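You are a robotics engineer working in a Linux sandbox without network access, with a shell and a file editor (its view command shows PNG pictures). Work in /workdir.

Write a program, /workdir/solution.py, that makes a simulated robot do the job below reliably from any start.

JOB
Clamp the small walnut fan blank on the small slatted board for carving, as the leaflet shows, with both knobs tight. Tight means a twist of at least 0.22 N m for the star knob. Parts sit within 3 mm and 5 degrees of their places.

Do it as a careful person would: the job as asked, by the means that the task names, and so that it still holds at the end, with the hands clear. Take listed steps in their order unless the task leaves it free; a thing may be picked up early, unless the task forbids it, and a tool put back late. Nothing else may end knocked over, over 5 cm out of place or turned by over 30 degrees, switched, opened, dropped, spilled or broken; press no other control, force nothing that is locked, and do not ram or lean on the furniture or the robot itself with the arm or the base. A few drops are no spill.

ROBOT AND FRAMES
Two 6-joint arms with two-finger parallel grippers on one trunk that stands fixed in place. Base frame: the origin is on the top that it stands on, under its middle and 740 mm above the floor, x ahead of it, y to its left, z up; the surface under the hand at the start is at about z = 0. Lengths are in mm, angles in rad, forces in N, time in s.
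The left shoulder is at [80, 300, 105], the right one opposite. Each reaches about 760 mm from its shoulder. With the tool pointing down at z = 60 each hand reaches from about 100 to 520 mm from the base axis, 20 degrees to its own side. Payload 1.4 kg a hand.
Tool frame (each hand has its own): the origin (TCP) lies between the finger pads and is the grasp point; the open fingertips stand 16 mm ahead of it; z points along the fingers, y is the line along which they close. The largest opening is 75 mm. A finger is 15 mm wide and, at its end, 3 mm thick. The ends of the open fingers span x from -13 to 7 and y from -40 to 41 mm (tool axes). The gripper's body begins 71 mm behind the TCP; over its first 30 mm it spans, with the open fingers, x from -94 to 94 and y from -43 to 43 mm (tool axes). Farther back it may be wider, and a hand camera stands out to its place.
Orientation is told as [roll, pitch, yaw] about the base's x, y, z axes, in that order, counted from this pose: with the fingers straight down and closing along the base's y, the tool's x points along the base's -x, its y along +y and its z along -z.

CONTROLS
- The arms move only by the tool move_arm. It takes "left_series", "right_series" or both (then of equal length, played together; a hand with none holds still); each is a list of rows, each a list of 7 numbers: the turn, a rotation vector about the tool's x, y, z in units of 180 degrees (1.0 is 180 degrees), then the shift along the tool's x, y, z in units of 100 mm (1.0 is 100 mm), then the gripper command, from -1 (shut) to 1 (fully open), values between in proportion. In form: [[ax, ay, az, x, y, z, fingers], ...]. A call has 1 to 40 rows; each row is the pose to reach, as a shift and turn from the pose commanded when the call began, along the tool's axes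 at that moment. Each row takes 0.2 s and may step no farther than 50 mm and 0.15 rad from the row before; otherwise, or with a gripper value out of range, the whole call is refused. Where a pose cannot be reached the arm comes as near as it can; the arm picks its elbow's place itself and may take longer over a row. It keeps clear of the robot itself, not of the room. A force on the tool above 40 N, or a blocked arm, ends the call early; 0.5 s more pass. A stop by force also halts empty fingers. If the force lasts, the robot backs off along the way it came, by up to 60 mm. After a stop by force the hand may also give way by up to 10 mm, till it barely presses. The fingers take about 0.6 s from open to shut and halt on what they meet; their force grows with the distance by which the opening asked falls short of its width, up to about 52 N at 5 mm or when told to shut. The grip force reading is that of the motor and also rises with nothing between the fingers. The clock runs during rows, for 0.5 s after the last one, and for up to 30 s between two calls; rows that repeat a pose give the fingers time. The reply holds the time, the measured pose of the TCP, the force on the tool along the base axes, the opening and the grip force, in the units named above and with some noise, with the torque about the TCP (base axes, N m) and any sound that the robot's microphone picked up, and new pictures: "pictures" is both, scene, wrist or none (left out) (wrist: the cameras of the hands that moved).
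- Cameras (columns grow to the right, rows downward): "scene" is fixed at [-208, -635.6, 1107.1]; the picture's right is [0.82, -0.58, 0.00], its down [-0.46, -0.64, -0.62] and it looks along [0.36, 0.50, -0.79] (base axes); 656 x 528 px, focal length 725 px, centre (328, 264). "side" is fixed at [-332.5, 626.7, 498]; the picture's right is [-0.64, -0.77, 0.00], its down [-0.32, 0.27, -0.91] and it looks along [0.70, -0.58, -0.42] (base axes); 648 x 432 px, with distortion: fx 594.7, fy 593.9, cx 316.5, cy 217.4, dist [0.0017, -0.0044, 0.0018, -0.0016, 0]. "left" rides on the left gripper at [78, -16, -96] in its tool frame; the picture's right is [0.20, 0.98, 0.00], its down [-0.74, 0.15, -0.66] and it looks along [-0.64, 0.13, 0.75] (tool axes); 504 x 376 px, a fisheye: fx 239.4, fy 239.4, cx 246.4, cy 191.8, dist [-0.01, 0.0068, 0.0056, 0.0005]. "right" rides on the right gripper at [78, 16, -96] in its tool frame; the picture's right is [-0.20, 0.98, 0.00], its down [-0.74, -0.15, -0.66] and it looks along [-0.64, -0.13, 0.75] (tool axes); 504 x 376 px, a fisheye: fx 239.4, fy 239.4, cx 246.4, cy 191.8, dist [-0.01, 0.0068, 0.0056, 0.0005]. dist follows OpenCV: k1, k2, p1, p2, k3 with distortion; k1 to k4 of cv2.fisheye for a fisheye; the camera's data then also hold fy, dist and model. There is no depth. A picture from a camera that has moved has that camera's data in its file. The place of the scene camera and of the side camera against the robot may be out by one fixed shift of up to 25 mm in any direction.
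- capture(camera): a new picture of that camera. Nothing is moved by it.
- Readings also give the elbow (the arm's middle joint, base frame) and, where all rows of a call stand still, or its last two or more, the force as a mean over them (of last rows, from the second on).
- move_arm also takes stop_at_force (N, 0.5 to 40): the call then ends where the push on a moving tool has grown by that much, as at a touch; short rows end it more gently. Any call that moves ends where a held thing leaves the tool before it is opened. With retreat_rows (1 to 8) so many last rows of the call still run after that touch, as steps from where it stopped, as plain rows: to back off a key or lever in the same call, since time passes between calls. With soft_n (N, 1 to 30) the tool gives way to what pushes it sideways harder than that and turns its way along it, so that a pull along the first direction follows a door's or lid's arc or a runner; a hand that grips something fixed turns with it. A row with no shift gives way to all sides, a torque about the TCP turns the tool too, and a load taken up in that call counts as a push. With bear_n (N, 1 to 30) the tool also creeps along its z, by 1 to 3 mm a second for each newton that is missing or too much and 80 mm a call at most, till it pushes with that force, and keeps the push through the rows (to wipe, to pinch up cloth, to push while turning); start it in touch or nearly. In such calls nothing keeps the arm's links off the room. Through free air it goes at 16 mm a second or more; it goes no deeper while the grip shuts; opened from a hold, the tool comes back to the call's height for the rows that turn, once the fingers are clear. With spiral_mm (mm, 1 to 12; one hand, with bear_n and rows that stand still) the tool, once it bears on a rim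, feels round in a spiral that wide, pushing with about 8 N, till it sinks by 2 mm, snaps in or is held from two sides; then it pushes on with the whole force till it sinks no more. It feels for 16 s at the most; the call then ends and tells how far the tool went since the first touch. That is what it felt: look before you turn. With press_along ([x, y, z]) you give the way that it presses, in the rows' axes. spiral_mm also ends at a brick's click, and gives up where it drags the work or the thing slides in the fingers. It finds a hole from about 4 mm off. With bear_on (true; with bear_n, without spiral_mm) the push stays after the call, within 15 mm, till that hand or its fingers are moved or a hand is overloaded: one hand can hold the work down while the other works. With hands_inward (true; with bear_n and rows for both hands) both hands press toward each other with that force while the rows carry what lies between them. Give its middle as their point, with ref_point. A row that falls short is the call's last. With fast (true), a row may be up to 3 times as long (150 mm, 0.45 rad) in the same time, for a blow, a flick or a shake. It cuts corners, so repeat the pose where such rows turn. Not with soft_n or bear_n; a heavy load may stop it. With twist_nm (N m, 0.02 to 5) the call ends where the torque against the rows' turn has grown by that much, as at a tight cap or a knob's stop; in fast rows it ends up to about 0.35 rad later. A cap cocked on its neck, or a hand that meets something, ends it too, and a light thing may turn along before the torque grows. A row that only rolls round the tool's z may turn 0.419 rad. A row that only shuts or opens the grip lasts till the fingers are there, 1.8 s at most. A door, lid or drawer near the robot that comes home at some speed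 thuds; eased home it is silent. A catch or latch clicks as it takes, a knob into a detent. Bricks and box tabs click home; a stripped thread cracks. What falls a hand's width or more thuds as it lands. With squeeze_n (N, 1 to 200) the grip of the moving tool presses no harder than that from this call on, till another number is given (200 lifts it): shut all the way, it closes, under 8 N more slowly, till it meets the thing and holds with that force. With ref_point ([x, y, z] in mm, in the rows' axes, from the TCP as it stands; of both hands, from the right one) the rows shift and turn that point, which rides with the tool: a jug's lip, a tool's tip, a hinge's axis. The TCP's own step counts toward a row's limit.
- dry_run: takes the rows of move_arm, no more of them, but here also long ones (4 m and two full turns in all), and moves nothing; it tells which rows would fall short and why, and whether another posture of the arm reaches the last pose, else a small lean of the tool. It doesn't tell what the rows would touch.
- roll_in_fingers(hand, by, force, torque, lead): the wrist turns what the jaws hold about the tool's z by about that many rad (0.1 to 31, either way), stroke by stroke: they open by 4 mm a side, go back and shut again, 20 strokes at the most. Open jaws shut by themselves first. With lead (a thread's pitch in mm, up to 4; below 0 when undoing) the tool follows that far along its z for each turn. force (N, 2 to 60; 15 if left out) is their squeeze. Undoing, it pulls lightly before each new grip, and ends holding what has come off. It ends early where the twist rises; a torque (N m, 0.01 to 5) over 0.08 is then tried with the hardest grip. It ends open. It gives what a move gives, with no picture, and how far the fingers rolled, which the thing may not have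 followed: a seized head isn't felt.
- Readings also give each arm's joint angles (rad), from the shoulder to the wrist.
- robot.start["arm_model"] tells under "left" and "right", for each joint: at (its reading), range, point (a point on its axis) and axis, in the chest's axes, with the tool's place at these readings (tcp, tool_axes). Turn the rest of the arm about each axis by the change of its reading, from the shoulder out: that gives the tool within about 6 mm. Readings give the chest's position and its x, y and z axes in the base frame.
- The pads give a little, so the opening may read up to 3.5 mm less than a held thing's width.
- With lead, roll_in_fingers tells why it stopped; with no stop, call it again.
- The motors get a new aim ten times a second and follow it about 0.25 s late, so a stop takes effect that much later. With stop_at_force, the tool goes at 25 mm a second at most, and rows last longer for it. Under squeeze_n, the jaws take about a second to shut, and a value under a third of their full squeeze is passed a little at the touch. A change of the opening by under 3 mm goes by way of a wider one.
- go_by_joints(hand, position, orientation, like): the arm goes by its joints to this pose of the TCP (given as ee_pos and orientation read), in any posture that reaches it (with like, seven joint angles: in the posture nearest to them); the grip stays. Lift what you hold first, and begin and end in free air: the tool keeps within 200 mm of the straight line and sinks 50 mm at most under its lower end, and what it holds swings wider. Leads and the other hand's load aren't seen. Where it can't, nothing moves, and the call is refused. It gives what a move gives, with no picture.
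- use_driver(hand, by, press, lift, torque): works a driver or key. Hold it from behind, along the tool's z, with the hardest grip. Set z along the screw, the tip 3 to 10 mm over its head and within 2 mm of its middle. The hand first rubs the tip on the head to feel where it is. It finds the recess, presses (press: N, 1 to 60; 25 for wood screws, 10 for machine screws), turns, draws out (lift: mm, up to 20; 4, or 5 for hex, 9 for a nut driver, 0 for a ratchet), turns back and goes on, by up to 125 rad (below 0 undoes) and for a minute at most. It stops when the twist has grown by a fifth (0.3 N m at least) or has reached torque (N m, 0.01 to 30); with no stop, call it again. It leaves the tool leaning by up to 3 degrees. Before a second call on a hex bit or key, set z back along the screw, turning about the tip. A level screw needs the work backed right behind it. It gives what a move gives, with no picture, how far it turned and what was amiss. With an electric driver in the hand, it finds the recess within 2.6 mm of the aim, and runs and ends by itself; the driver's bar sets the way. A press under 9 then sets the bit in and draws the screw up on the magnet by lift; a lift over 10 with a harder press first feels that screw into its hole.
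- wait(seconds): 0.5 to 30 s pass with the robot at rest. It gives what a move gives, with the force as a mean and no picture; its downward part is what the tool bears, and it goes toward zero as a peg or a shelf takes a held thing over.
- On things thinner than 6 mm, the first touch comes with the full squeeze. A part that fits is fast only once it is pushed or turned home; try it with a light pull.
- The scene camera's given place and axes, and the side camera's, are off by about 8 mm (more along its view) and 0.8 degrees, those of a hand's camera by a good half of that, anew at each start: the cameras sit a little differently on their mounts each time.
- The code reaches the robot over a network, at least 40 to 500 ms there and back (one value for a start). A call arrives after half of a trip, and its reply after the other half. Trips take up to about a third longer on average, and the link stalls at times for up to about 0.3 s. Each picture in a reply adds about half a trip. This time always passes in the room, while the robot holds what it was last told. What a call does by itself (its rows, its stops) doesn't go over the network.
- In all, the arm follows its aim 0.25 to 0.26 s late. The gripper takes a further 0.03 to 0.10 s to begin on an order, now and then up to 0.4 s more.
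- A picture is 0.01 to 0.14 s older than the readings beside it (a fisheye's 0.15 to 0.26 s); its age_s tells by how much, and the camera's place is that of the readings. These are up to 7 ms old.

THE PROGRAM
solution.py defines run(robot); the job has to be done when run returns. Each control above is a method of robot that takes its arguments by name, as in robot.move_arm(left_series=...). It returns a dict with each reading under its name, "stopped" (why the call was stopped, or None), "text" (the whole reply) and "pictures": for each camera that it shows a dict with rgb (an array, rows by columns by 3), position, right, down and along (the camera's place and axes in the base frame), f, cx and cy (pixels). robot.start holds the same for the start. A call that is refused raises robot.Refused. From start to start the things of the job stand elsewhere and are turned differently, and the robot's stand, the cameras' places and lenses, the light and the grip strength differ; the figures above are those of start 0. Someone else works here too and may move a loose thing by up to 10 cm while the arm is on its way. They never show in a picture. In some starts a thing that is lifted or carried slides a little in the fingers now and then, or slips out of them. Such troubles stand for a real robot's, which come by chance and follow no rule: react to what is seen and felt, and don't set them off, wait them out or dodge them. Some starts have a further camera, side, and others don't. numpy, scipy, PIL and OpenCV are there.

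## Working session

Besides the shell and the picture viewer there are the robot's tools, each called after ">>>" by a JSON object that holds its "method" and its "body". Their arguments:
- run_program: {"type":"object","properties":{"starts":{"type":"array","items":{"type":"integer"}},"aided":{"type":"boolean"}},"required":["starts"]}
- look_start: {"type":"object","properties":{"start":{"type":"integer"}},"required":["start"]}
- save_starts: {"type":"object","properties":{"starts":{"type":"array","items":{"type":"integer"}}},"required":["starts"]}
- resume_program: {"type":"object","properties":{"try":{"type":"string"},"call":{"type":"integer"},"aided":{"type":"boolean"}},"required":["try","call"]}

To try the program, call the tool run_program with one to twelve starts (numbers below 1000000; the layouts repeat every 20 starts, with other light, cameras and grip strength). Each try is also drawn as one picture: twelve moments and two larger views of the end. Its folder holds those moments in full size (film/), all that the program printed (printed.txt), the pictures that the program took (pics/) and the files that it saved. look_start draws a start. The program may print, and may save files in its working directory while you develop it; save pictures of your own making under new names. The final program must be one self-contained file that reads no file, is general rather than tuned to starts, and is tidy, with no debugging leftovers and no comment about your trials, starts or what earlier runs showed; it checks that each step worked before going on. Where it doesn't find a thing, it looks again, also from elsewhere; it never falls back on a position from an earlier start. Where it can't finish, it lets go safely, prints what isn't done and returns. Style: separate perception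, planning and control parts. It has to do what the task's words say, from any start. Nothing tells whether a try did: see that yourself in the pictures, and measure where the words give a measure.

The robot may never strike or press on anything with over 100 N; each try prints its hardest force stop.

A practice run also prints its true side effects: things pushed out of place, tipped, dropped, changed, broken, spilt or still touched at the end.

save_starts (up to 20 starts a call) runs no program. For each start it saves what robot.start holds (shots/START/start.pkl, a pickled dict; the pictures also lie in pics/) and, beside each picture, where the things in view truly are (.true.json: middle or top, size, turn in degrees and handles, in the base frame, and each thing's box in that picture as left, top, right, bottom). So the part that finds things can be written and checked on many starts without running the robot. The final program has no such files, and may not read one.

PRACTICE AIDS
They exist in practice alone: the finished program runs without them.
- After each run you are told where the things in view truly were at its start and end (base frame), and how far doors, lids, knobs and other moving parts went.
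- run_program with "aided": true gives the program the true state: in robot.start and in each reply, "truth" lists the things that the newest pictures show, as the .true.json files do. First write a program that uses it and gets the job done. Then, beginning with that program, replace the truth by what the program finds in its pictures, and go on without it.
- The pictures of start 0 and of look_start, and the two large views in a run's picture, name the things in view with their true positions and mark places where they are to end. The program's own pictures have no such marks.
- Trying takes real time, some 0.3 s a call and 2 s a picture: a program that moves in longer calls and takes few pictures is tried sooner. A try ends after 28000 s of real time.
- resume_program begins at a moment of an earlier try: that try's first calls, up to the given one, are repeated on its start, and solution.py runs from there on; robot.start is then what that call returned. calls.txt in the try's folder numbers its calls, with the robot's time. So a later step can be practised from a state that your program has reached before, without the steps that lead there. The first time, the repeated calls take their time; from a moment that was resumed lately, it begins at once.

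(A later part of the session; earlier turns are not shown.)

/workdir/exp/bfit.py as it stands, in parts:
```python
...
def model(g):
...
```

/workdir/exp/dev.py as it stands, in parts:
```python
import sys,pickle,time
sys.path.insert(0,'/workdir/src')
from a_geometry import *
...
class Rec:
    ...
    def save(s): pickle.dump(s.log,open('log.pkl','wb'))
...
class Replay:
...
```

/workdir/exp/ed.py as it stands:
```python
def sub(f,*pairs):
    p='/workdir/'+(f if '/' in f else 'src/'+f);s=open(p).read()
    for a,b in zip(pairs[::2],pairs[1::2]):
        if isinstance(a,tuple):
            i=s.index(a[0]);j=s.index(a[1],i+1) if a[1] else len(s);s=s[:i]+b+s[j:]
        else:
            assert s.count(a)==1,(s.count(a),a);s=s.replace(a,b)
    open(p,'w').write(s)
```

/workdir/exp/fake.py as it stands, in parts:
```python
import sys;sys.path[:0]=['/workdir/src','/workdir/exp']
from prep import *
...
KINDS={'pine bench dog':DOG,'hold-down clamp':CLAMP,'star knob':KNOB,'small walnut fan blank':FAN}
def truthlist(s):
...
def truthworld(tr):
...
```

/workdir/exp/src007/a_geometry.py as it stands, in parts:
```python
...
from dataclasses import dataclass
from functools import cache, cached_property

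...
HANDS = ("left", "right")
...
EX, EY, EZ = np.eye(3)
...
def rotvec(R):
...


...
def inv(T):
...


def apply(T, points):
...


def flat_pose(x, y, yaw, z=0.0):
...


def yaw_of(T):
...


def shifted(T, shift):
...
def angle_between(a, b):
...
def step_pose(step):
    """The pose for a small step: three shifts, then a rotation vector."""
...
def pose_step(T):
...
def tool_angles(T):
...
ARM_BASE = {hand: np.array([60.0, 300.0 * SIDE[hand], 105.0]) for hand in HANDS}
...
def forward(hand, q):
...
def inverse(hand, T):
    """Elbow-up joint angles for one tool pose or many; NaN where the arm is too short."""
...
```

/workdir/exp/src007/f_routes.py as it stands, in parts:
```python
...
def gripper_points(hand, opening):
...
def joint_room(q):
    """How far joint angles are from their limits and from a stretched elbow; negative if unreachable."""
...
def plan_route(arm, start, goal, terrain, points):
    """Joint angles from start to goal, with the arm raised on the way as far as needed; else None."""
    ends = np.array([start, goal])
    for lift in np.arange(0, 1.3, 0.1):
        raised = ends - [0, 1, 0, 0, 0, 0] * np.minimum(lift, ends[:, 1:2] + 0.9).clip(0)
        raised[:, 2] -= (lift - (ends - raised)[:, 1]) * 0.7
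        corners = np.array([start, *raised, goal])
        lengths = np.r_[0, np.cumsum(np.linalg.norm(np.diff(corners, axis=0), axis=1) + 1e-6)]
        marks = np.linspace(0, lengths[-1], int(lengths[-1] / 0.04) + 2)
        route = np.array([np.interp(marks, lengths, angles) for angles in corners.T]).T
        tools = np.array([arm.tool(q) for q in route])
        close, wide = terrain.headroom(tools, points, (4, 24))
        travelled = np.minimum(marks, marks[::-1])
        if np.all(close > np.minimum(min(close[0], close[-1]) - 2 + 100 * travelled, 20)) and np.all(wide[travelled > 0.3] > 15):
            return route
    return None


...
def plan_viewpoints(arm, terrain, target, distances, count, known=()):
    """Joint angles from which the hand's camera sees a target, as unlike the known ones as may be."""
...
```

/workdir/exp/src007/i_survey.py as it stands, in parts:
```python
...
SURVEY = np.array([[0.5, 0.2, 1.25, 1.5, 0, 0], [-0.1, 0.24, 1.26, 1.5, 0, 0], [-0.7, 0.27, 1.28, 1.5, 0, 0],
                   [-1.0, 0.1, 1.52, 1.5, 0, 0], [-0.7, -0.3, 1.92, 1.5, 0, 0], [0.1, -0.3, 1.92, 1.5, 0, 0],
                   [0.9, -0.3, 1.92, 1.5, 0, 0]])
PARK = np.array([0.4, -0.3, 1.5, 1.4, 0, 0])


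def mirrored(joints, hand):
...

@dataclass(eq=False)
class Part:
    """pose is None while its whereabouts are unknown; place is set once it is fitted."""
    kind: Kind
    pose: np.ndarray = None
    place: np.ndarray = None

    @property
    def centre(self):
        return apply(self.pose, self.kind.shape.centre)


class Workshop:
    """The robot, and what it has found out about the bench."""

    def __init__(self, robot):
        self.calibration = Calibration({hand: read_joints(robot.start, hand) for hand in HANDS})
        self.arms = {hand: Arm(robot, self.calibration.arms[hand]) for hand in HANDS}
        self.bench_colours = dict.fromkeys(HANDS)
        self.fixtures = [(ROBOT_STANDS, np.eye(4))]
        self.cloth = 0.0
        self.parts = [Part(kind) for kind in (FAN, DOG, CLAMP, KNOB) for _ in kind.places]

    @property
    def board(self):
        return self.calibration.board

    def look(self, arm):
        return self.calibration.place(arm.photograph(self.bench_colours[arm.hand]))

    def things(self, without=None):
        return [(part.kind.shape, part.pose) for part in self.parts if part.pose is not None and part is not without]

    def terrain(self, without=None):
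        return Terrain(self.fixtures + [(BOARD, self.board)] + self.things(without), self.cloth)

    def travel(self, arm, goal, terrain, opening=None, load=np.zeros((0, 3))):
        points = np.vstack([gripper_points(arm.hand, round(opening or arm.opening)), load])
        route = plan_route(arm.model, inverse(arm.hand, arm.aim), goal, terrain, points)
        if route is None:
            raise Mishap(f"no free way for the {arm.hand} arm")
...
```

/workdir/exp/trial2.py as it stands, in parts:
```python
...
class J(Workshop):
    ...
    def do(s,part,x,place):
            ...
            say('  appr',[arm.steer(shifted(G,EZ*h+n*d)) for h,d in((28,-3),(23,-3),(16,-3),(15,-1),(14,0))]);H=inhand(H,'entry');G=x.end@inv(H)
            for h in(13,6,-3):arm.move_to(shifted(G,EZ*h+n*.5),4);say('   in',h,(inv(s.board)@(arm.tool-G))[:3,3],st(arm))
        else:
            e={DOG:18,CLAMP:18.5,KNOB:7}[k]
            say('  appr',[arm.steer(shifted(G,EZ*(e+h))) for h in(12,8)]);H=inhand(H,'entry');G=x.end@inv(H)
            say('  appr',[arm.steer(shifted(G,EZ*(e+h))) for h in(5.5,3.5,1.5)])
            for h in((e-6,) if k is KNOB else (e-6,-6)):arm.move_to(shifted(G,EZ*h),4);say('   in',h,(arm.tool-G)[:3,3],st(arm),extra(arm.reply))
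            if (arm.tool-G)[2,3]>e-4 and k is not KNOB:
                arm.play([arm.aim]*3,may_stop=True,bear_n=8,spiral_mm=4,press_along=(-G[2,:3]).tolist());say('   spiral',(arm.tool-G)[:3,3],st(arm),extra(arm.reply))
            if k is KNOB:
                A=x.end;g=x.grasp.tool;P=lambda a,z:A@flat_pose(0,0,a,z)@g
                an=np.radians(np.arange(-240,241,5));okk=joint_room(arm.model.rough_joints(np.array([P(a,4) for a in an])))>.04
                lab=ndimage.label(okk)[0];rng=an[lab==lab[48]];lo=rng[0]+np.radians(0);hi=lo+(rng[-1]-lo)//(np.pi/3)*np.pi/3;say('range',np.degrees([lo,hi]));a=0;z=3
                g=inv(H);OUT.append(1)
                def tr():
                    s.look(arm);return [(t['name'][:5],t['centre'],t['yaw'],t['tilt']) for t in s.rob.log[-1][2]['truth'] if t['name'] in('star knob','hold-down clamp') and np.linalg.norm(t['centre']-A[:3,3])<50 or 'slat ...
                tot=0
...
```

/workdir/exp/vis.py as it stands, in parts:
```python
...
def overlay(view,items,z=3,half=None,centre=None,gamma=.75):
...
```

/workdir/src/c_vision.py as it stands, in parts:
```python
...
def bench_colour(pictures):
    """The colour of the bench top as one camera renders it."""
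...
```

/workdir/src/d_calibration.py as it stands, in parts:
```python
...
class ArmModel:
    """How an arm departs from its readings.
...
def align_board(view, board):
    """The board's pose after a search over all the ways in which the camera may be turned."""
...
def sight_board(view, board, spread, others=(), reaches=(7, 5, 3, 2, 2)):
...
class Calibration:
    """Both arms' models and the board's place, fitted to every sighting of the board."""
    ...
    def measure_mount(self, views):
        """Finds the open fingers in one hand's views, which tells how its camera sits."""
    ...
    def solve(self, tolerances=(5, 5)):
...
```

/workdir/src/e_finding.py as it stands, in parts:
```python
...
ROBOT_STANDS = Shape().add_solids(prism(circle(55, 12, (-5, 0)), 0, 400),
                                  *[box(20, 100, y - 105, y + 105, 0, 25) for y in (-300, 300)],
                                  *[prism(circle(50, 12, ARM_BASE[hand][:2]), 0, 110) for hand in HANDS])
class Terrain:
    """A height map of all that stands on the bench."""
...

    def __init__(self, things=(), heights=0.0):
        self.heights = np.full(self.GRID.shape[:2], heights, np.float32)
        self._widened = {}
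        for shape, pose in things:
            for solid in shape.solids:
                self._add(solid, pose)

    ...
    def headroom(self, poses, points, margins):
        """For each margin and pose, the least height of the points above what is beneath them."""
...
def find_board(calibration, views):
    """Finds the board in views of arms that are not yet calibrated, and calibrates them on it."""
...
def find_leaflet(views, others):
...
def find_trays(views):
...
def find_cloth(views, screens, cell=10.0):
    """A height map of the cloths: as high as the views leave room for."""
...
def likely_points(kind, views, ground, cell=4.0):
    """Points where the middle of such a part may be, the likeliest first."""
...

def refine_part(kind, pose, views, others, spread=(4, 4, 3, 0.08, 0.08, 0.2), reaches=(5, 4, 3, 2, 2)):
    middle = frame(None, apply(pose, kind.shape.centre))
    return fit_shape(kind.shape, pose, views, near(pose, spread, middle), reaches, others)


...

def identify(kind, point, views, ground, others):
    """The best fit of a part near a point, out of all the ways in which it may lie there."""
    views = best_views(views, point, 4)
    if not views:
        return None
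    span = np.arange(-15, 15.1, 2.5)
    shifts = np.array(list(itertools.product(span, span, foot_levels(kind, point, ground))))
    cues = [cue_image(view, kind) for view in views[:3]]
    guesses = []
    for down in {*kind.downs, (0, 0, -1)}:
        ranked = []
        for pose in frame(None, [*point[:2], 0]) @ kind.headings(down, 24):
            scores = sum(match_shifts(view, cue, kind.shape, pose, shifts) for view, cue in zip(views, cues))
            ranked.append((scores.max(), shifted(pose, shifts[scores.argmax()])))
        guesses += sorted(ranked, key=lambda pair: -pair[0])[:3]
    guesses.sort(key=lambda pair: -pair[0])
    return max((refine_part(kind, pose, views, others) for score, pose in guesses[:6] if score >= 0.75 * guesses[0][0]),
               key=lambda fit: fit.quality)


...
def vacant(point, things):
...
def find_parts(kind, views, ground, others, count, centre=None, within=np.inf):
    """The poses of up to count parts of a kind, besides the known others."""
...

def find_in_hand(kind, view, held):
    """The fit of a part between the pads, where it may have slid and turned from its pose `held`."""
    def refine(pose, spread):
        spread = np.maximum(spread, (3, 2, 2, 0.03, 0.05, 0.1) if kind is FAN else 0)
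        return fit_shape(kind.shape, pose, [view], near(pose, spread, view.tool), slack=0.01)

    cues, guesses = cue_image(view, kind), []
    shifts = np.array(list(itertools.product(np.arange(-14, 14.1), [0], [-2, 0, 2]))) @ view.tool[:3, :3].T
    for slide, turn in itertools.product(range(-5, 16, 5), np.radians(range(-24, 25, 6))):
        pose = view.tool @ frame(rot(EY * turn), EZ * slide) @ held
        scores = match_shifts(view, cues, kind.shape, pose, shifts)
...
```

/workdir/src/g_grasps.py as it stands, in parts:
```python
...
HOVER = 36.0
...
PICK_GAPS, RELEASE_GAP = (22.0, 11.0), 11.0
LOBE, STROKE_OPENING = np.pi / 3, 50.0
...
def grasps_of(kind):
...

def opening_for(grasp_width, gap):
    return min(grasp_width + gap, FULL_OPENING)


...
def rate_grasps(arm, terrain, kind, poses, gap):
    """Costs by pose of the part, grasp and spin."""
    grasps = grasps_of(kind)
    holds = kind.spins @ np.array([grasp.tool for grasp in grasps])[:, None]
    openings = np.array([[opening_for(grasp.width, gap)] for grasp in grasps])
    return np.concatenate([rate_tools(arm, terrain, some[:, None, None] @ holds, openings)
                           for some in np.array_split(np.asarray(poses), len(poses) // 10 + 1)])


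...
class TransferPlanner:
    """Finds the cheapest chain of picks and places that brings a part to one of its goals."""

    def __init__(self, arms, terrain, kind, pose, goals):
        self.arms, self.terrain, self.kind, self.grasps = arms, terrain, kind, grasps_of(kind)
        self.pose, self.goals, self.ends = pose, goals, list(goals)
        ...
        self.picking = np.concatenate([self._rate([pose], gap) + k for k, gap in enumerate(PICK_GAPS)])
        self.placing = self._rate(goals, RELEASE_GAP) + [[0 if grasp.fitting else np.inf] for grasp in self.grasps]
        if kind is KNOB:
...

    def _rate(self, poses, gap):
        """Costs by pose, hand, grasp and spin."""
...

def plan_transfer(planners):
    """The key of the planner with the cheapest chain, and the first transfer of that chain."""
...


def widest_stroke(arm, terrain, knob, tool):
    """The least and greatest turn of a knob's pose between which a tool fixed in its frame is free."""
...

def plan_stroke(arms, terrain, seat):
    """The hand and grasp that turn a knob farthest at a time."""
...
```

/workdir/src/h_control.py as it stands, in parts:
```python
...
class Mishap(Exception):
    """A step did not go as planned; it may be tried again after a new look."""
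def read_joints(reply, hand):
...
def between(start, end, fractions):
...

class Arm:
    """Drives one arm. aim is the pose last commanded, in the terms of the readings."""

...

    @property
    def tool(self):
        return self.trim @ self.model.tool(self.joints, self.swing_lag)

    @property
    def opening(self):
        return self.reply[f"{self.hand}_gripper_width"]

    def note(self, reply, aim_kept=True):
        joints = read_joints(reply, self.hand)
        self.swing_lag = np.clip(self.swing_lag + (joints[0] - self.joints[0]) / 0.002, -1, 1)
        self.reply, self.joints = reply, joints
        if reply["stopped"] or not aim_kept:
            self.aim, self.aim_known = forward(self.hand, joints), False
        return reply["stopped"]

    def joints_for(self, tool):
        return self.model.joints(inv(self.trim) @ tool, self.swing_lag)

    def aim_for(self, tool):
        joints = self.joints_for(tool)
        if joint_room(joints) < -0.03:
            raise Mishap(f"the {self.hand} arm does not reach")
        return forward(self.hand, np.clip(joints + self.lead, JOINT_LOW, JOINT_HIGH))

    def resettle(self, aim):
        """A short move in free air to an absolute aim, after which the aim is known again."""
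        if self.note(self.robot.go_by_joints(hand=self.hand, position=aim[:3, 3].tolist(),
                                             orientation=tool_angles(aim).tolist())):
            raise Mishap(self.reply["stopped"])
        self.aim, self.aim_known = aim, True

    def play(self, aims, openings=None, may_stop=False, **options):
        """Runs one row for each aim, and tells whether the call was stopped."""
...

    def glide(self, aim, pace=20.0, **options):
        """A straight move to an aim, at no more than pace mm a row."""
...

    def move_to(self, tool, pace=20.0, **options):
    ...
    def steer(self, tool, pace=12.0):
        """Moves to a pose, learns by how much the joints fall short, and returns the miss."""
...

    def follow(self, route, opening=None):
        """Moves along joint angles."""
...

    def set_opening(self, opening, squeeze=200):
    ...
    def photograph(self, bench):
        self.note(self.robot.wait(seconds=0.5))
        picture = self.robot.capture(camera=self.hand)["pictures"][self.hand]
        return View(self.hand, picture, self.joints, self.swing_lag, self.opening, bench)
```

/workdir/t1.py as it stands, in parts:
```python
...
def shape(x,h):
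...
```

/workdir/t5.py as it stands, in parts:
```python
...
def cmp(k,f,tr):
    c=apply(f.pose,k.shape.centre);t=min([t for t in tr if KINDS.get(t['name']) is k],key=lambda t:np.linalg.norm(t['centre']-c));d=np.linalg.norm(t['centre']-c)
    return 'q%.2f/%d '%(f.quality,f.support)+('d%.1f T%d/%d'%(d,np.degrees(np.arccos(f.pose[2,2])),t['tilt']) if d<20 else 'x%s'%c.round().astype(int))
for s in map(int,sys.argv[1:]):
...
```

```bash
cd /workdir && PYTHONPATH=exp python3 - <<'E'
from ed import sub
sub('g_grasps.py',
"    def __init__(self, arms, terrain, kind, pose, goals):","    def __init__(self, arms, terrain, kind, pose, goals, shunned=()):",
'''one of its goals."""''','''one of its goals.

    Picks that resemble one of the shunned tool poses cost more.
    """''',
"        self.placing = self._rate(goals",'''        tools = pose @ grasp_tools(kind)
        for tool in shunned:
            self.picking += 2 * (np.abs(tools[..., :3, 1] @ tool[:3, 1]) > 0.9) + (tools[..., :3, 2] @ tool[:3, 2] > 0.97)
        self.placing = self._rate(goals''',
'''    grasps = grasps_of(kind)
    holds = kind.spins @ np.array([grasp.tool for grasp in grasps])[:, None]
    openings = np.array([[opening_for(grasp.width, gap)] for grasp in grasps])
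''','''    openings = np.array([[opening_for(grasp.width, gap)] for grasp in grasps_of(kind)])
''',"@ holds, openings","@ grasp_tools(kind), openings",
"def opening_for(",'''@cache
def grasp_tools(kind):
    """The tool's poses in the part's frame, by grasp and spin."""
    return kind.spins @ np.array([grasp.tool for grasp in grasps_of(kind)])[:, None]


def opening_for(''')
sub('i_survey.py',("@dataclass(eq=False)\nclass Part",None),'''@dataclass(eq=False)
class Part:
    """pose is None while its whereabouts are unknown; place numbers its place once it is fitted."""
    kind: Kind
    pose: np.ndarray = None
    place: int = None
    tight: bool = False
    failed_picks: tuple = ()

    @property
    def centre(self):
        return apply(self.pose, self.kind.shape.centre)


class Workshop:
    """The robot's arms, and what they have found out about the bench."""

    def __init__(self, robot):
        self.calibration = Calibration({hand: read_joints(robot.start, hand) for hand in HANDS})
        self.arms = {hand: Arm(robot, self.calibration.arms[hand]) for hand in HANDS}
        self.bench_colours = dict.fromkeys(HANDS)
        self.fixtures = [(ROBOT_STANDS, np.eye(4))]
        self.cloth = 0.0
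        self.parts = [Part(kind) for kind in (FAN, DOG, CLAMP, KNOB) for _ in kind.places]
        self.surveyed = False

    @property
    def board(self):
        return self.calibration.board

    def things(self, without=None):
        return [(part.kind.shape, part.pose) for part in self.parts if part.pose is not None and part is not without]

    def terrain(self, without=None):
        return Terrain(self.fixtures + [(BOARD, self.board)] + self.things(without), self.cloth)

    def travel(self, arm, goal, terrain, opening=None, load=np.zeros((0, 3))):
        points = np.vstack([gripper_points(arm.hand, round(opening or arm.opening)), load])
        route = plan_route(arm.model, inverse(arm.hand, arm.aim), goal, terrain, points)
        if route is None:
            raise Mishap(f"no free way for the {arm.hand} arm")
        arm.follow(route, opening)

    def park(self, arm):
        if np.abs(arm.joints - mirrored(PARK, arm.hand)).max() > 0.1:
            self.travel(arm, mirrored(PARK, arm.hand), self.terrain())

    def use(self, hand):
        """One arm, with the other out of its way."""
        self.park(self.arms[HANDS[1 - HANDS.index(hand)]])
        return self.arms[hand]

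    def look(self, arm):
        view = self.calibration.place(arm.photograph(self.bench_colours[arm.hand]))
        view.pose = arm.trim @ view.pose
        return view

    def anchor(self, arm, view):
        """Corrects a view, and the arm in its present posture, by the board; tells whether that was seen."""
        sighting = (sight_board(view, self.board, (1.5, 0.004), self.things(), (5, 3, 2, 2))
                    or sight_board(view, self.board, (6, 0.03), self.things(), (14, 10, 7, 5, 3, 2, 2)))
        if sighting is None:
            return False
        seen = view.pose @ sighting.board
        if np.abs(apply(seen, BOARD.vertices) - apply(self.board, BOARD.vertices))[:, :2].max() > 5:
            self.calibration.board = flat_pose(*seen[:2, 3], yaw_of(seen))
            self.follow_board()
        pose = self.board @ inv(sighting.board)
        arm.trim, view.pose = pose @ inv(view.pose) @ arm.trim, pose
        return True

    def follow_board(self):
        for part in self.parts:
            if part.place is not None:
                part.pose = self.board @ part.kind.places[part.place]

    def look_round(self, point, count, distances=(220, 260, 320)):
        """Yields the arm and its view from each of several sides of a point."""
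        terrain = self.terrain()
        terrain.heights = terrain.heights.clip(DOG_LENGTH)
        for hand in sorted(HANDS, key=lambda hand: abs(np.linalg.norm((point - ARM_BASE[hand])[:2]) - 280)):
            if viewpoints := plan_viewpoints(self.arms[hand].model, terrain, point, distances, count):
                arm = self.use(hand)
                for joints in sorted(viewpoints, key=lambda q: q[5]):
                    self.travel(arm, joints, terrain, FULL_OPENING)
                    yield arm, self.look(arm)
                return

    def board_views(self, point, distances=(200, 240, 300)):
        """Views of a point over the board, each corrected by the board."""
        views = [view for arm, view in self.look_round(point, 3, distances) if self.anchor(arm, view)]
        if not views:
            self.surveyed = False
            raise Mishap("the slatted board is not where it was")
        return views

    def sweep(self, arm):
        views = []
        for joints in mirrored(SURVEY, arm.hand):
            arm.follow(np.linspace(inverse(arm.hand, arm.aim), joints, 12), FULL_OPENING)
            views.append(self.look(arm))
        arm.follow(np.linspace(inverse(arm.hand, arm.aim), mirrored(PARK, arm.hand), 12))
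        return views

    def calibrate(self):
        views = []
        for arm in self.arms.values():
            arm.follow(np.linspace(arm.joints - [0, 0.12, 0, 0.05, 0, 0], mirrored(PARK, arm.hand), 12), FULL_OPENING)
        for hand, arm in self.arms.items():
            own = self.sweep(arm)
            self.bench_colours[hand] = bench_colour([view.picture for view in own])
            for view in own:
                view.bench = self.bench_colours[hand]
            self.calibration.measure_mount(own)
            views += own
        if not find_board(self.calibration, [self.calibration.place(view) for view in views]):
            raise Mishap("the slatted board is not in sight")
        leaflet = find_leaflet([self.calibration.place(view) for view in views], [(BOARD, self.board)])
        over_board = np.linalg.norm(Terrain.GRID - self.board[:2, 3], axis=-1) < 220
        terrain = Terrain(self.fixtures + leaflet, np.where(over_board, 80, 150))
        for hand, arm in self.arms.items():
            known = [s.view.joints for s in self.calibration.sightings if s.view.hand == hand]
            viewpoints = plan_viewpoints(arm.model, terrain, apply(self.board, EZ * BOARD_TOP), (240, 290, 340, 400), 5, known)
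            for joints in sorted(viewpoints, key=lambda q: q[5]):
                self.travel(arm, joints, terrain)
                views.append(self.look(arm))
                if sighting := sight_board(views[-1], align_board(views[-1], self.board), (10, 0.04)):
                    self.calibration.sightings.append(sighting)
                    self.calibration.solve((30, 10))
            self.travel(arm, mirrored(PARK, hand), terrain)
        self.calibration.solve()
        return [self.calibration.place(view) for view in views]

    def survey(self):
        self.fixtures = self.fixtures[:1]
        views = self.calibrate()
        self.follow_board()
        self.fixtures += find_leaflet(views, [(BOARD, self.board)])
        self.cloth = find_cloth(views, self.fixtures)
        self.fixtures += find_trays(views)
        for kind in (FAN, CLAMP, KNOB, DOG):
            if missing := [part for part in self.parts if part.kind is kind and part.pose is None]:
                for part, pose in zip(missing, find_parts(kind, views, self.terrain(), self.things(), len(missing))):
                    part.pose = pose
        self.surveyed = True

    def find_near(self, kind, point, within, doubted):
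        views = [view for _, view in self.look_round(np.r_[point[:2], 20], 4)]
        poses = find_parts(kind, views, self.terrain(), self.things() + doubted, 1, point, within) if views else []
        return poses[0] if poses else None

    def find_anywhere(self, kind, doubted):
        for arm in self.arms.values():
            self.park(arm)
        views = [view for arm in self.arms.values() for view in self.sweep(arm)]
        points = [point for point in likely_points(kind, views, self.terrain()) if vacant(point, self.things() + doubted)]
        for point in points[:4] + OUTSKIRTS:
            if (pose := self.find_near(kind, point, 180, doubted)) is not None:
                return pose
        return None

    def search(self, part):
        """Finds a part anew: first round where it was last, then all over the bench.

        What has eluded the fingers time after time may be no part at all, and is passed over for once.
        """
        kind, last, part.pose = part.kind, part.pose, None
        doubted = [(kind.shape, last)] if last is not None and len(part.failed_picks) == 3 else []
        if last is not None:
            part.pose = self.find_near(kind, apply(last, kind.shape.centre), 200, doubted)
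        if part.pose is None:
            part.pose = self.find_anywhere(kind, doubted)
        if part.pose is None and doubted:
            part.pose = last
        if part.pose is None:
            raise Mishap(f"a {kind.name} is nowhere to be seen")
        if last is None or np.linalg.norm(part.centre - apply(last, kind.shape.centre)) > 6:
            part.failed_picks = ()
''',
"PARK = np.array([0.4, -0.3, 1.5, 1.4, 0, 0])\n","PARK = np.array([0.4, -0.3, 1.5, 1.4, 0, 0])\nOUTSKIRTS = [np.array([x, y * side, 20]) for x, y in ((120, 120), (150, 520), (480, 480), (500, 150)) for side in (1, -1)]\n")
sub('f_routes.py','''    ends = np.array([start, goal])
''','''    ends = np.array([start, goal])
    if np.isnan(ends).any():
        return None
''')
E
cat > src/j_handling.py <<'E'
from i_survey import *

# =============================================================================
# The job: handling one part
# =============================================================================

SNUG_TWIST, TIGHT_TWIST = 0.2, 0.5


class Handling:
    """One arm at work on one part. held is the part's pose in the tool's frame while it is gripped."""

    def __init__(self, shop, hand, part, grasp):
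        self.shop, self.arm, self.part, self.kind, self.grasp = shop, shop.use(hand), part, part.kind, grasp
        self.held = self.origin = None

    @property
    def gripping(self):
        return self.held is not None and -5 < self.arm.opening - self.grasp.width < 3

    def tool_for(self, pose, height=0.0):
        return shifted(pose @ inv(self.held), EZ * height)

    def height_over(self, pose):
        return (self.arm.tool @ self.held - pose)[2, 3]

    def check_grip(self):
        self.part.pose = self.arm.tool @ self.held
        if not self.gripping:
            raise Mishap(f"the {self.kind.name} is not between the fingers as it should be")

    def sight(self, pose, views, spread):
        """The part's pose as the hand sees it from close by."""
        fit = refine_part(self.kind, pose, views, self.shop.things(self.part), spread)
        if fit.quality < (0.36 if self.kind is DOG else 0.48) and not self.part.failed_picks:
            raise Mishap(f"the {self.kind.name} is not where it was")
        self.part.pose = fit.pose
        return fit.pose

    def grip(self, pose, opening):
        shop, arm = self.shop, self.arm
        shop.travel(arm, arm.model.joints(shifted(pose @ self.grasp.tool, EZ * HOVER)), shop.terrain(), opening)
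        above = shop.look(arm)
        if self.part.place is not None:
            shop.anchor(arm, above)
        pose = self.sight(pose, [above], (4, 4, 0.7, 0.01, 0.01, 0.1))
        for height in (22, 7, 0):
            if arm.steer(shifted(pose @ self.grasp.tool, EZ * height))[2] > 4.5:
                raise Mishap(f"the fingers met something beside the {self.kind.name}")
        beside = shop.look(arm)
        pose = self.sight(pose, [above, beside], (2, 2, 1, 0.02, 0.02, 0.05))
        # The closing pads centre the part and square it up; the rest of its offset stays.
        offset = pose_step(inv(beside.tool) @ pose @ self.grasp.tool) * [1, 0, 1, 0, 1, 0]
        self.held = step_pose(offset) @ inv(self.grasp.tool)
        arm.set_opening(0)
        self.check_grip()

    def pick(self, pose, opening):
        try:
            self.grip(pose, opening)
            self.origin = self.part.pose
            self.arm.move_to(self.tool_for(self.origin, HOVER), 10)
            self.check_grip()
        except Mishap:
            self.part.failed_picks += (pose @ self.grasp.tool,)
            raise
        self.part.failed_picks = ()

    def carry(self, pose):
        goal = self.arm.model.joints(self.tool_for(pose, HOVER))
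        self.shop.travel(self.arm, goal, self.shop.terrain(self.part), load=apply(self.held, self.kind.shape.edges[::3, :3]))

    def review(self, over_board):
        """Looks how the part sits in the fingers."""
        view = self.shop.look(self.arm)
        self.check_grip()
        if over_board:
            self.shop.anchor(self.arm, view)
        fit = find_in_hand(self.kind, view, self.held)
        if fit.quality > 0.3:
            self.held = inv(view.tool) @ fit.pose

    def release(self):
        """Opens the fingers and draws the hand straight up."""
        arm = self.arm
        self.part.pose, self.held = arm.tool @ self.held, None
        arm.set_opening(opening_for(self.grasp.width, RELEASE_GAP))
        arm.rise(HOVER)

    def set_down(self, pose):
        self.carry(pose)
        self.review(False)
        for height in (14, 6, -1):
            self.arm.steer(self.tool_for(pose, height), 6)
        self.check_grip()
        self.release()

    def line_up(self, goal):
        """Brings the part to just above the point where it meets the board's fittings."""
        arm, entry = self.arm, self.kind.entry
        arm.steer(self.tool_for(goal, entry + 14))
        self.review(True)
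        for _ in range(3):
            arm.steer(self.tool_for(goal, entry + 8))
            if np.linalg.norm(arm.steer(self.tool_for(goal, entry + 2.5))[:2]) < 0.9:
                break
            arm.move_to(self.tool_for(goal, entry + 14))

    def press_home(self, goal):
        """Lowers the part with a light push, feels round if it rests on a rim, and tells whether it is down."""
        arm = self.arm
        arm.move_to(self.tool_for(goal, self.height_over(goal) - 10), 3)
        if self.height_over(goal) > (FENCE_TOP - BOARD_TOP if self.kind is FAN else self.kind.entry) - 3:
            arm.feel_for_hole()
        if self.height_over(goal) < (FENCE_TOP - BOARD_TOP if self.kind is FAN else self.kind.entry) - 3:
            arm.move_to(self.tool_for(goal, -6), 4)
        self.check_grip()
        return self.height_over(goal) < 4

    def slip_in_fan(self, goal):
        """Takes the blank down past the dogs' tops on the fence's side, and then up to the dogs."""
        toward_dogs = goal[:3, 1]
        self.line_up(shifted(goal, -3 * toward_dogs))
        for height, shift in ((16, -3), (15.5, 1.5)):
            self.arm.move_to(self.tool_for(shifted(goal, shift * toward_dogs), height), 3)
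        return self.press_home(shifted(goal, 0.5 * toward_dogs))

    def slip_on(self, goal):
        self.line_up(goal)
        return self.press_home(goal)

    def turn_about(self, axis, tool, start, end):
        """Swings a tool pose, given in the frame `axis`, about that frame's z."""
        turns = np.linspace(start, end, int(abs(end - start) / 0.135) + 2)[1:]
        self.arm.move_to(axis @ flat_pose(0, 0, start) @ tool) if self.arm.is_off(axis @ flat_pose(0, 0, start) @ tool) else None
        self.arm.play([self.arm.aim_for(axis @ flat_pose(0, 0, turn) @ tool) for turn in turns])

    def start_thread(self, goal, span):
        """Turns the knob on to the stud's end, and tells by a light pull whether the thread has taken."""
        self.line_up(goal)
        pressed = shifted(goal, EZ * (self.kind.entry - 5))
        self.arm.move_to(self.tool_for(pressed), 3)
        self.turn_about(pressed, inv(self.held), 0, -span)
        turned = goal @ flat_pose(0, 0, -span)
        height = self.height_over(goal)
        self.arm.move_to(self.tool_for(turned, height + 6), 3)
        self.check_grip()
        if self.height_over(goal) < height + 2.5:
            self.arm.move_to(self.tool_for(turned, height), 3)
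            return True
        return False

    def fit(self, goal):
        """Takes the part to its place on the board and lets it go there."""
        attempt = self.slip_in_fan if self.kind is FAN else self.slip_on
        if self.kind is KNOB:
            last, first = widest_stroke(self.arm.model, self.shop.terrain(self.part), goal, self.grasp.tool)
            goal, attempt = goal @ flat_pose(0, 0, first), partial(self.start_thread, span=first - last)
        place = inv(self.shop.board) @ goal
        for _ in range(4):
            self.carry(self.shop.board @ place)
            self.review(True)
            if attempt(self.shop.board @ place):
                self.arm.ease()
                return self.release()
            self.arm.rise(HOVER - self.height_over(goal))
        raise Mishap(f"the {self.kind.name} does not go into its place")

    def wind(self, seat, start, end):
        """Turns the gripped knob in short steps until it is tight, or else to the stroke's end; returns its turn."""
        turn, twist = start, 0.0
        while turn > end + 0.01 and not self.part.tight:
            step = min(np.radians(8 if twist > SNUG_TWIST else 30), turn - end)
            self.turn_about(shifted(seat, -1.5 * EZ), self.grasp.tool, turn, turn - step)
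            turn, twist = turn - step, self.arm.twist
            if twist > TIGHT_TWIST:
                self.arm.rest()
                self.part.tight = self.arm.twist > TIGHT_TWIST - 0.05
        return turn

    def tighten(self, seat, stroke):
        """Screws a started knob down, stroke by stroke, until it takes the twist."""
        arm, first = self.arm, stroke.last + stroke.span
        heading = yaw_of(inv(seat) @ self.part.pose)
        start = first - (first - heading) % LOBE
        self.grip(self.part.pose @ flat_pose(0, 0, start - heading), STROKE_OPENING)
        arm.lead, to_go = np.zeros(6), 2 * np.pi * (FREE_THREAD / THREAD_PITCH + 1.5)
        while True:
            to_go -= start - self.wind(seat, start, stroke.last)
            if self.part.tight or to_go < 0:
                break
            arm.set_opening(STROKE_OPENING)
            self.turn_about(seat, self.grasp.tool, stroke.last, start := first)
            arm.set_opening(0)
            self.check_grip()
        self.release()
        self.part.pose[:3, 3] = (self.shop.board @ KNOB.places[self.part.place])[:3, 3]
        if not self.part.tight:
            raise Mishap("the star knob turns without getting tight")

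    def back_out(self):
        """Ends the work after a mishap, with the hand empty and clear of things."""
        if self.gripping and self.origin is not None:
            origin, self.origin = self.origin, None
            try:
                self.arm.rise(min(HOVER, STUD_TOP + 10 - self.lowest_point()))
                self.set_down(origin)
            except Mishap:
                self.lower_until_touch()
        if self.held is not None:
            self.release()
        tool, points = self.arm.tool[None], gripper_points(self.arm.hand, round(self.arm.opening))
        self.arm.rise(min(HOVER, 12 - self.shop.terrain().headroom(tool, points, (12,))[0, 0]))

    def lowest_point(self):
        return apply(self.arm.tool @ self.held, self.kind.shape.vertices)[:, 2].min()

    def lower_until_touch(self):
        if self.gripping:
            pose = self.arm.tool @ self.held
            gap = self.shop.terrain(self.part).headroom(pose[None], self.kind.shape.edges[:, :3], (0,))[0, 0]
            self.arm.glide(shifted(self.arm.aim, -EZ * max(gap, 0)), 6, may_stop=True)
E
cat > src/k_job.py <<'E'
from j_handling import *

# =============================================================================
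# The job: its steps in the leaflet's order
# =============================================================================

STEPS = (DOG, FAN, CLAMP, KNOB)
MOST_MISHAPS, MOST_ROUNDS = 25, 70


class Job:
    def __init__(self, robot):
        self.shop = Workshop(robot)
        self.handling = self.unsure = None

    def open_places(self, kind):
        return [k for k in range(len(kind.places))
                if not any(part.kind is kind and part.place == k for part in self.shop.parts)]

    def sits_well(self, part, views):
        """Measures a fitted part, and tells whether it is in its place."""
        kind, place = part.kind, self.shop.board @ part.kind.places[part.place]
        spread = (2, 2, 0.7, 0.01, 0.01, 0.1) if len(views) == 1 else (3, 3, 3, 0.05, 0.05, 0.1)
        fit = refine_part(kind, part.pose, views, self.shop.things(part), spread)
        if fit.quality < 0.4 or not in_place(kind, fit.pose, place, FREE_THREAD if kind is KNOB and not part.tight else 0):
            return False
        part.pose = fit.pose
        return True

    def confirm(self, part, arm):
        """Checks the part that the hand has just let go of on the board."""
        view = self.shop.look(arm)
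        self.shop.anchor(arm, view)
        if not self.sits_well(part, [view]) and not self.sits_well(part, self.shop.board_views(part.centre)):
            part.place, part.tight = None, False
            raise Mishap(f"the {part.kind.name} does not sit in its place")

    def locate(self, part):
        """Finds a part whose pose is in doubt; it may turn out to be in a place of its kind."""
        shop, kind = self.shop, part.kind
        if part.place is not None and self.sits_well(part, shop.board_views(part.centre)):
            return
        part.place, part.tight = None, False
        shop.search(part)
        for k in self.open_places(kind):
            if in_place(kind, part.pose, shop.board @ kind.places[k], FREE_THREAD if kind is KNOB else 0):
                part.place = k

    def move_part(self, kind):
        """Fits one part of a kind, or else sets one down where it can be taken up for fitting."""
        shop, places = self.shop, self.open_places(kind)
        loose = [part for part in shop.parts if part.kind is kind and part.place is None]
        if all(part.pose is None for part in loose):
            return self.locate(loose[0])
        goals = [shop.board @ kind.places[k] for k in places]
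        part, transfer = plan_transfer({
            part: TransferPlanner(shop.calibration.arms, shop.terrain(part), kind, part.pose, goals, part.failed_picks)
            for part in loose if part.pose is not None})
        self.unsure = part
        if np.isinf(transfer.cost):
            raise Mishap(f"no way to get hold of the {kind.name}")
        self.handling = Handling(shop, transfer.hand, part, transfer.grasp)
        self.handling.pick(transfer.start, transfer.opening)
        if transfer.goal is None:
            self.handling.set_down(transfer.end)
            return
        self.handling.fit(transfer.end)
        part.place = places[transfer.goal]
        self.confirm(part, self.handling.arm)
        self.unsure = None

    def tighten(self, knob):
        shop = self.shop
        seat = shifted(shop.board @ KNOB.places[knob.place], EZ * FREE_THREAD / 2)
        stroke = plan_stroke(shop.calibration.arms, shop.terrain(knob), seat)
        self.unsure = knob
        if stroke.span == 0:
            raise Mishap("no room to turn the star knob")
        self.handling = Handling(shop, stroke.hand, knob, stroke.grasp)
        self.handling.tighten(seat, stroke)
        self.confirm(knob, self.handling.arm)
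        self.unsure = None

    def inspect(self):
        """Looks over all that has been fitted."""
        shop = self.shop
        views = shop.board_views(apply(shop.board, EZ * BOARD_TOP), (240, 280, 340))
        for part in shop.parts:
            if part.place is not None and not self.sits_well(part, views):
                self.locate(part)

    def undone(self):
        parts = self.shop.parts
        return ([f"{part.kind.name} not fitted" for part in parts if part.place is None]
                + ["star knob not tight" for part in parts if part.kind is KNOB and not part.tight])

    def free_hand(self):
        handling, self.handling = self.handling, None
        if handling:
            handling.back_out()

    def advance(self):
        """Does the next thing that needs doing, and tells whether the job is finished."""
        shop = self.shop
        self.free_hand()
        started = [part for part in shop.parts if part.kind is KNOB and part.place is not None and not part.tight]
        kind = next((kind for kind in STEPS if self.open_places(kind)), None)
        if not shop.surveyed:
            shop.survey()
        elif self.unsure:
            part, self.unsure = self.unsure, None
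            self.locate(part)
        elif started and kind in (KNOB, None):
            self.tighten(started[0])
        elif kind:
            self.move_part(kind)
            if kind is CLAMP and not self.open_places(CLAMP):
                self.inspect()
        else:
            self.inspect()
            return not self.undone()
        return False

    def work(self):
        mishaps = 0
        for _ in range(MOST_ROUNDS):
            try:
                if mishaps == MOST_MISHAPS or self.advance():
                    break
            except Mishap as mishap:
                mishaps += 1
                print(f"Setback: {mishap}")

    def withdraw(self):
        for action in (self.free_hand, *(partial(self.shop.park, arm) for arm in self.shop.arms.values())):
            try:
                action()
            except Mishap as mishap:
                print(f"Setback while withdrawing: {mishap}")


def run(robot):
    job = Job(robot)
    job.work()
    job.withdraw()
    undone = job.undone()
    print(f"Not done: {'; '.join(undone)}." if undone else "The blank is clamped and both knobs are tight.")
E
PYTHONPATH=exp python3 - <<'E'
from ed import sub
sub('a_geometry.py',"import cache, cached_property","import cache, cached_property, partial")
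sub('e_finding.py',"def find_in_hand(",'''def in_place(kind, pose, place, rise=0.0):
    """Whether a measured pose is well within the job's tolerance of a place, or of one up to rise above it."""
    offset = inv(place) @ pose
    shift = apply(offset, kind.shape.centre) - kind.shape.centre
    shift[2] -= np.clip(shift[2], 0, rise)
    if kind.folds > 1:
        return np.linalg.norm(shift) < 4 and angle_between(offset[:3, 2], EZ) < np.radians(9)
    return np.linalg.norm(shift) < 2.8 and np.linalg.norm(rotvec(offset)) < np.radians(3.5)


def find_in_hand(''')
sub('j_handling.py','''        turns = np.linspace(start, end, int(abs(end - start) / 0.135) + 2)[1:]
        self.arm.move_to(axis @ flat_pose(0, 0, start) @ tool) if self.arm.is_off(axis @ flat_pose(0, 0, start) @ tool) else None
        self.arm.play([self.arm.aim_for(axis @ flat_pose(0, 0, turn) @ tool) for turn in turns])
''','''        turns = np.linspace(start, end, int(abs(end - start) / 0.135) + 2)[1:]
        self.arm.play([self.arm.aim_for(axis @ flat_pose(0, 0, turn) @ tool) for turn in turns])
''')
sub('h_control.py',
("    def note(","    def joints_for"),'''    @property
    def twist(self):
        """The torque that resists a clockwise turn about the upright, as the wrist's roll feels it."""
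        along = forward(self.hand, self.joints)[:3, 2]
        return self.reply[f"{self.hand}_moment"] @ along / along[2]

    def call(self, control, **arguments):
        """Calls one of the robot's controls, notes the readings and returns why it was stopped, if it was."""
        try:
            self.reply = control(**arguments)
        except self.robot.Refused as refusal:
            self.forget_aim()
            raise Mishap(str(refusal)) from refusal
        joints = read_joints(self.reply, self.hand)
        self.joints, self.swing_lag = joints, np.clip(self.swing_lag + (joints[0] - self.joints[0]) / 0.002, -1, 1)
        if self.reply["stopped"]:
            self.forget_aim()
        return self.reply["stopped"]

    def forget_aim(self):
        self.aim, self.aim_known = forward(self.hand, self.joints), False

    def rest(self):
        self.call(self.robot.wait, seconds=0.5)

''',
'''        if self.note(self.robot.go_by_joints(hand=self.hand, position=aim[:3, 3].tolist(),
                                             orientation=tool_angles(aim).tolist())):
''','''        if self.call(self.robot.go_by_joints, hand=self.hand, position=aim[:3, 3].tolist(),
                     orientation=tool_angles(aim).tolist()):
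''',
("    def play(","    def glide"),'''    def play(self, aims, opening=None, may_stop=False, **options):
        """Runs rows through the aims, and tells whether the call was stopped."""
        if opening is not None:
            self.asked_opening = opening
        grip = float(np.clip(2 * self.asked_opening / FULL_OPENING - 1, -1, 1))
        path = [pose for start, end in zip([self.aim, *aims], aims) for pose in within_row_limits(start, end)]
        for first in range(0, len(path), 40):
            steps = [pose_step(inv(self.aim) @ pose) for pose in path[first:first + 40]]
            rows = [[*(step[3:] / np.pi).tolist(), *(step[:3] / 100).tolist(), grip] for step in steps]
            self.aim = path[first + len(rows) - 1]
            if self.call(self.robot.move_arm, **{f"{self.hand}_series": rows}, **options):
                if may_stop:
                    return True
                raise Mishap(self.reply["stopped"])
        return False

''',
"class Arm:",'''def within_row_limits(start, end):
    step = pose_step(inv(start) @ end)
    count = int(max(np.linalg.norm(step[:3]) / 48, np.linalg.norm(step[3:]) / 0.145)) + 1
    return between(start, end, np.arange(1, count + 1) / count)


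class Arm:''',
"    def follow(",'''    def rise(self, height):
        """Goes straight up from where the hand is, as far as the arm allows."""
        here = forward(self.hand, self.joints)
        for lift in np.arange(height, 1, -4):
            if joint_room(inverse(self.hand, shifted(here, EZ * lift))) > -0.03:
                return self.glide(shifted(here, EZ * lift), 10)

    def ease(self):
        """Stops pushing down."""
        self.glide(shifted(self.aim, EZ * max((forward(self.hand, self.joints) - self.aim)[2, 3] - 1.5, 0)))

    def feel_for_hole(self):
        """Presses down lightly and feels round in a spiral until the held part sinks."""
        self.play([self.aim] * 3, may_stop=True, bear_n=6, spiral_mm=4, press_along=(-self.aim[2, :3]).tolist())
        self.forget_aim()

    def follow(''',
"        self.note(self.robot.wait(seconds=0.5))\n","        self.rest()\n")
E
cat > exp/harness.py <<'E'
"runs src/k_job with logging to dbg.txt, overlays and log.pkl"
import sys,os,time;os.environ['OMP_NUM_THREADS']=os.environ['OPENBLAS_NUM_THREADS']='1'
sys.path[:0]=['/workdir/src','/workdir/exp']
from fake import *
import k_job,j_handling,i_survey,e_finding,traceback
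from k_job import *
from dev import Rec,Replay
cv2.setNumThreads(1)
class S:r=None;n=0;job=None;mute=False;out='.'
def now():
    return next(o['t'] for _,_,o in S.r.log[::-1] if 't' in o)
def say(*a):
    with open(S.out+'/dbg.txt','a') as f:print('%d t%.0f'%(len(S.r.log)-1,now()),*a,file=f)
def r1(x):return str(np.round(np.array(x,float),1).tolist()).replace(', ',' ')
def deg(T):return r1(pose_step(T)*[1,1,1,57.3,57.3,57.3])
def st(arm):
    r=arm.reply;h=arm.hand;return 'F%s w%.1f'%(r1(r[h+'_force']),arm.opening)
def extra(r):return [l for l in r['text'].split('\n') if not l.startswith(('t:','left_','right_','chest','left j','right j'))]
def vs(k,pose):
    c=apply(pose,k.shape.centre);tr=next((o['truth'] for _,_,o in S.r.log[::-1] if o.get('truth')),[]);t=[t for t in tr if KINDS.get(t['name']) is k]
    s='%s T%d y%d'%(r1(c),np.degrees(np.arccos(np.clip(pose[2,2],-1,1))),np.degrees(yaw_of(pose)))
    if t:t=min(t,key=lambda t:np.linalg.norm(t['centre']-c));s+=' err%s T%d y%d'%(r1(c-t['centre']),t['tilt'],t['yaw'])
    return s
def pic(v,k,pose,tag):
    if not S.mute:cv2.imwrite(f'{S.out}/o{len(S.r.log)-1:03d}_{tag}.jpg',overlay(v,[(k.shape,pose),(BOARD,S.job.shop.board)],2)[...,::-1])
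def after(obj,name,fn):
    f=getattr(obj,name)
    def g(*a,**k):
        o=f(*a,**k);fn(o,*a,**k);return o
    setattr(obj,name,g)
def before(obj,name,fn):
    f=getattr(obj,name)
    def g(*a,**k):
        fn(*a,**k);return f(*a,**k)
    setattr(obj,name,g)
def fitlog(tag):
    def g(f,k,pose,views,*a):say(' ',tag,k.name,len(views),'q%.2f/%d'%(f.quality,f.support),'moved',r1(apply(f.pose,k.shape.centre)-apply(pose,k.shape.centre)),vs(k,f.pose));pic(views[-1],k,f.pose,tag)
    return g
after(j_handling,'refine_part',fitlog('sight'));after(k_job,'refine_part',fitlog('check'))
after(k_job,'in_place',lambda o,k,p,pl,*a:say('   inplace',o,r1(apply(inv(pl)@p,k.shape.centre)-k.shape.centre),r1(np.degrees(rotvec(inv(pl)@p)))))
after(j_handling,'find_in_hand',lambda f,k,v,h:(say('  inhand q%.2f/%d'%(f.quality,f.support),deg(inv(v.tool)@f.pose@inv(h)),vs(k,f.pose)),pic(v,k,f.pose,'hand')))
after(k_job,'plan_transfer',lambda o,p:say('PLAN',o[0].kind.name,o[1].hand,'goal',o[1].goal,'cost%.1f'%o[1].cost,'g',r1(o[1].grasp.tool[:3,3]),r1(o[1].grasp.tool[:3,2]),'w',o[1].grasp.width,o[1].opening,'from',vs(o[0].kind,o[1].start).split(' err')[0],'to',vs(o[0].kind,o[1].end).split(' err')[0]))
after(k_job,'plan_stroke',lambda o,*a:say('STROKE',o.hand,round(np.degrees(o.span)),r1(o.grasp.tool[:3,3]),r1(o.grasp.tool[:3,2])))
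after(e_finding,'identify',lambda f,k,p,*a:f and say('   ident',k.name,'q%.2f/%d'%(f.quality,f.support),vs(k,f.pose).split(' err')[0]))
after(Workshop,'anchor',lambda o,s,arm,v:say('   anchor',o,r1((arm.tool-inv(arm.trim)@arm.tool)[:3,3])))
after(Workshop,'survey',lambda o,s:say('SURVEY',r1(s.board[:2,3]),r1(np.degrees(yaw_of(s.board))),len(s.fixtures),[p.pose is not None and r1(p.centre) for p in s.parts]))
before(Workshop,'follow_board',lambda s:s.surveyed and say('BOARD MOVED',r1(s.board[:2,3]),r1(np.degrees(yaw_of(s.board)))))
after(Workshop,'search',lambda o,s,p:say('FOUND',p.kind.name,vs(p.kind,p.pose)))
before(Workshop,'find_anywhere',lambda *a:say('ANYWHERE'))
after(Arm,'steer',lambda o,a,*x:say('    steer',r1(o)))
after(Arm,'feel_for_hole',lambda o,a:say('  SPIRAL',st(a),extra(a.reply)))
after(Arm,'call',lambda o,a,c,**k:extra(a.reply) and 'spiral_mm' not in k and say('  NOTE',extra(a.reply)))
after(Handling,'grip',lambda o,h,*a:say('  gripped',st(h.arm)))
after(Handling,'height_over',lambda o,h,p:say('    at',r1((h.arm.tool@h.held-p)[:3,3]),st(h.arm)))
after(Handling,'press_home',lambda o,h,p:say('  home',o))
after(Handling,'start_thread',lambda o,h,p,span:say('  thread',o,round(np.degrees(span))))
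TW=[]
after(Handling,'turn_about',lambda o,h,*a:TW.append(round(h.arm.twist*100)))
after(Handling,'wind',lambda o,h,s,a,b:(say('   wind',round(np.degrees(a-o)),h.part.tight,*TW),TW.clear()))
before(Mishap,'__init__',lambda s,*a:say('MISHAP',*a))
after(Job,'__init__',lambda o,s,r:setattr(S,'job',s))
def run(robot,replay=None):
    S.r=Rec(Replay(*replay,robot) if replay else robot)
    try:k_job.run(S.r);say('END',S.job.undone(),'cpu%.0f'%time.process_time())
    except SystemExit as e:print(e)
    except Exception:say('CRASH',traceback.format_exc());raise
    finally:
        if robot:S.r.save()
E
printf "import sys;sys.path.insert(0,'/workdir/exp')\nfrom harness import run\n" > solution.py
export OMP_NUM_THREADS=1; cat > t10.py <<'E'
import sys;sys.path.insert(0,'exp')
from harness import *
arms={h:ArmModel(h) for h in HANDS}
for s in (0,6,7,12,18,1,3):
    B,fix,parts=truthworld(truthlist(s))
    T=Terrain(fix+[(k.shape,B@p) for k in(DOG,FAN,CLAMP) for p in k.places]);t=time.time()
    print(s,[(x.hand,round(np.degrees(x.span)),r1(x.grasp.tool[:3,3]),r1(x.grasp.tool[:3,2])) for p in KNOB.places for x in [plan_stroke(arms,T,shifted(B@p,EZ*4))]],time.time()-t)
E
python3 t10.py
```

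```text
0 [('left', 240, '[0.0 0.0 23.5]', '[0.0 0.0 -1.0]'), ('right', 240, '[0.0 0.0 23.5]', '[0.0 0.0 -1.0]')] 1.1991586685180664
6 [('left', 240, '[0.0 0.0 23.5]', '[0.0 0.0 -1.0]'), ('right', 120, '[-1.4 0.0 23.3]', '[0.3 0.0 -0.9]')] 0.9038972854614258
7 [('right', 180, '[-0.7 0.0 23.4]', '[0.2 0.0 -1.0]'), ('right', 240, '[0.0 0.0 23.5]', '[0.0 0.0 -1.0]')] 0.871544361114502
12 [('left', 180, '[-0.7 0.0 23.4]', '[0.2 0.0 -1.0]'), ('left', 240, '[0.0 0.0 23.5]', '[0.0 0.0 -1.0]')] 0.7109403610229492
18 [('left', 120, '[-2.0 0.0 23.0]', '[0.5 0.0 -0.9]'), ('left', 240, '[0.0 0.0 23.5]', '[0.0 0.0 -1.0]')] 0.6907944679260254
1 [('left', 240, '[0.0 0.0 23.5]', '[0.0 0.0 -1.0]'), ('left', 240, '[0.0 0.0 23.5]', '[0.0 0.0 -1.0]')] 0.8365416526794434
3 [('left', 240, '[0.0 0.0 23.5]', '[0.0 0.0 -1.0]'), ('right', 240, '[0.0 0.0 23.5]', '[0.0 0.0 -1.0]')] 0.912945032119751
```

```bash
cd /workdir && (for i in $(seq 1 120); do free -m | awk 'NR==2{printf "%s ",$3}'; sleep 10; done > v/mem.txt 2>&1 &) 
```

```text
(no output)
```

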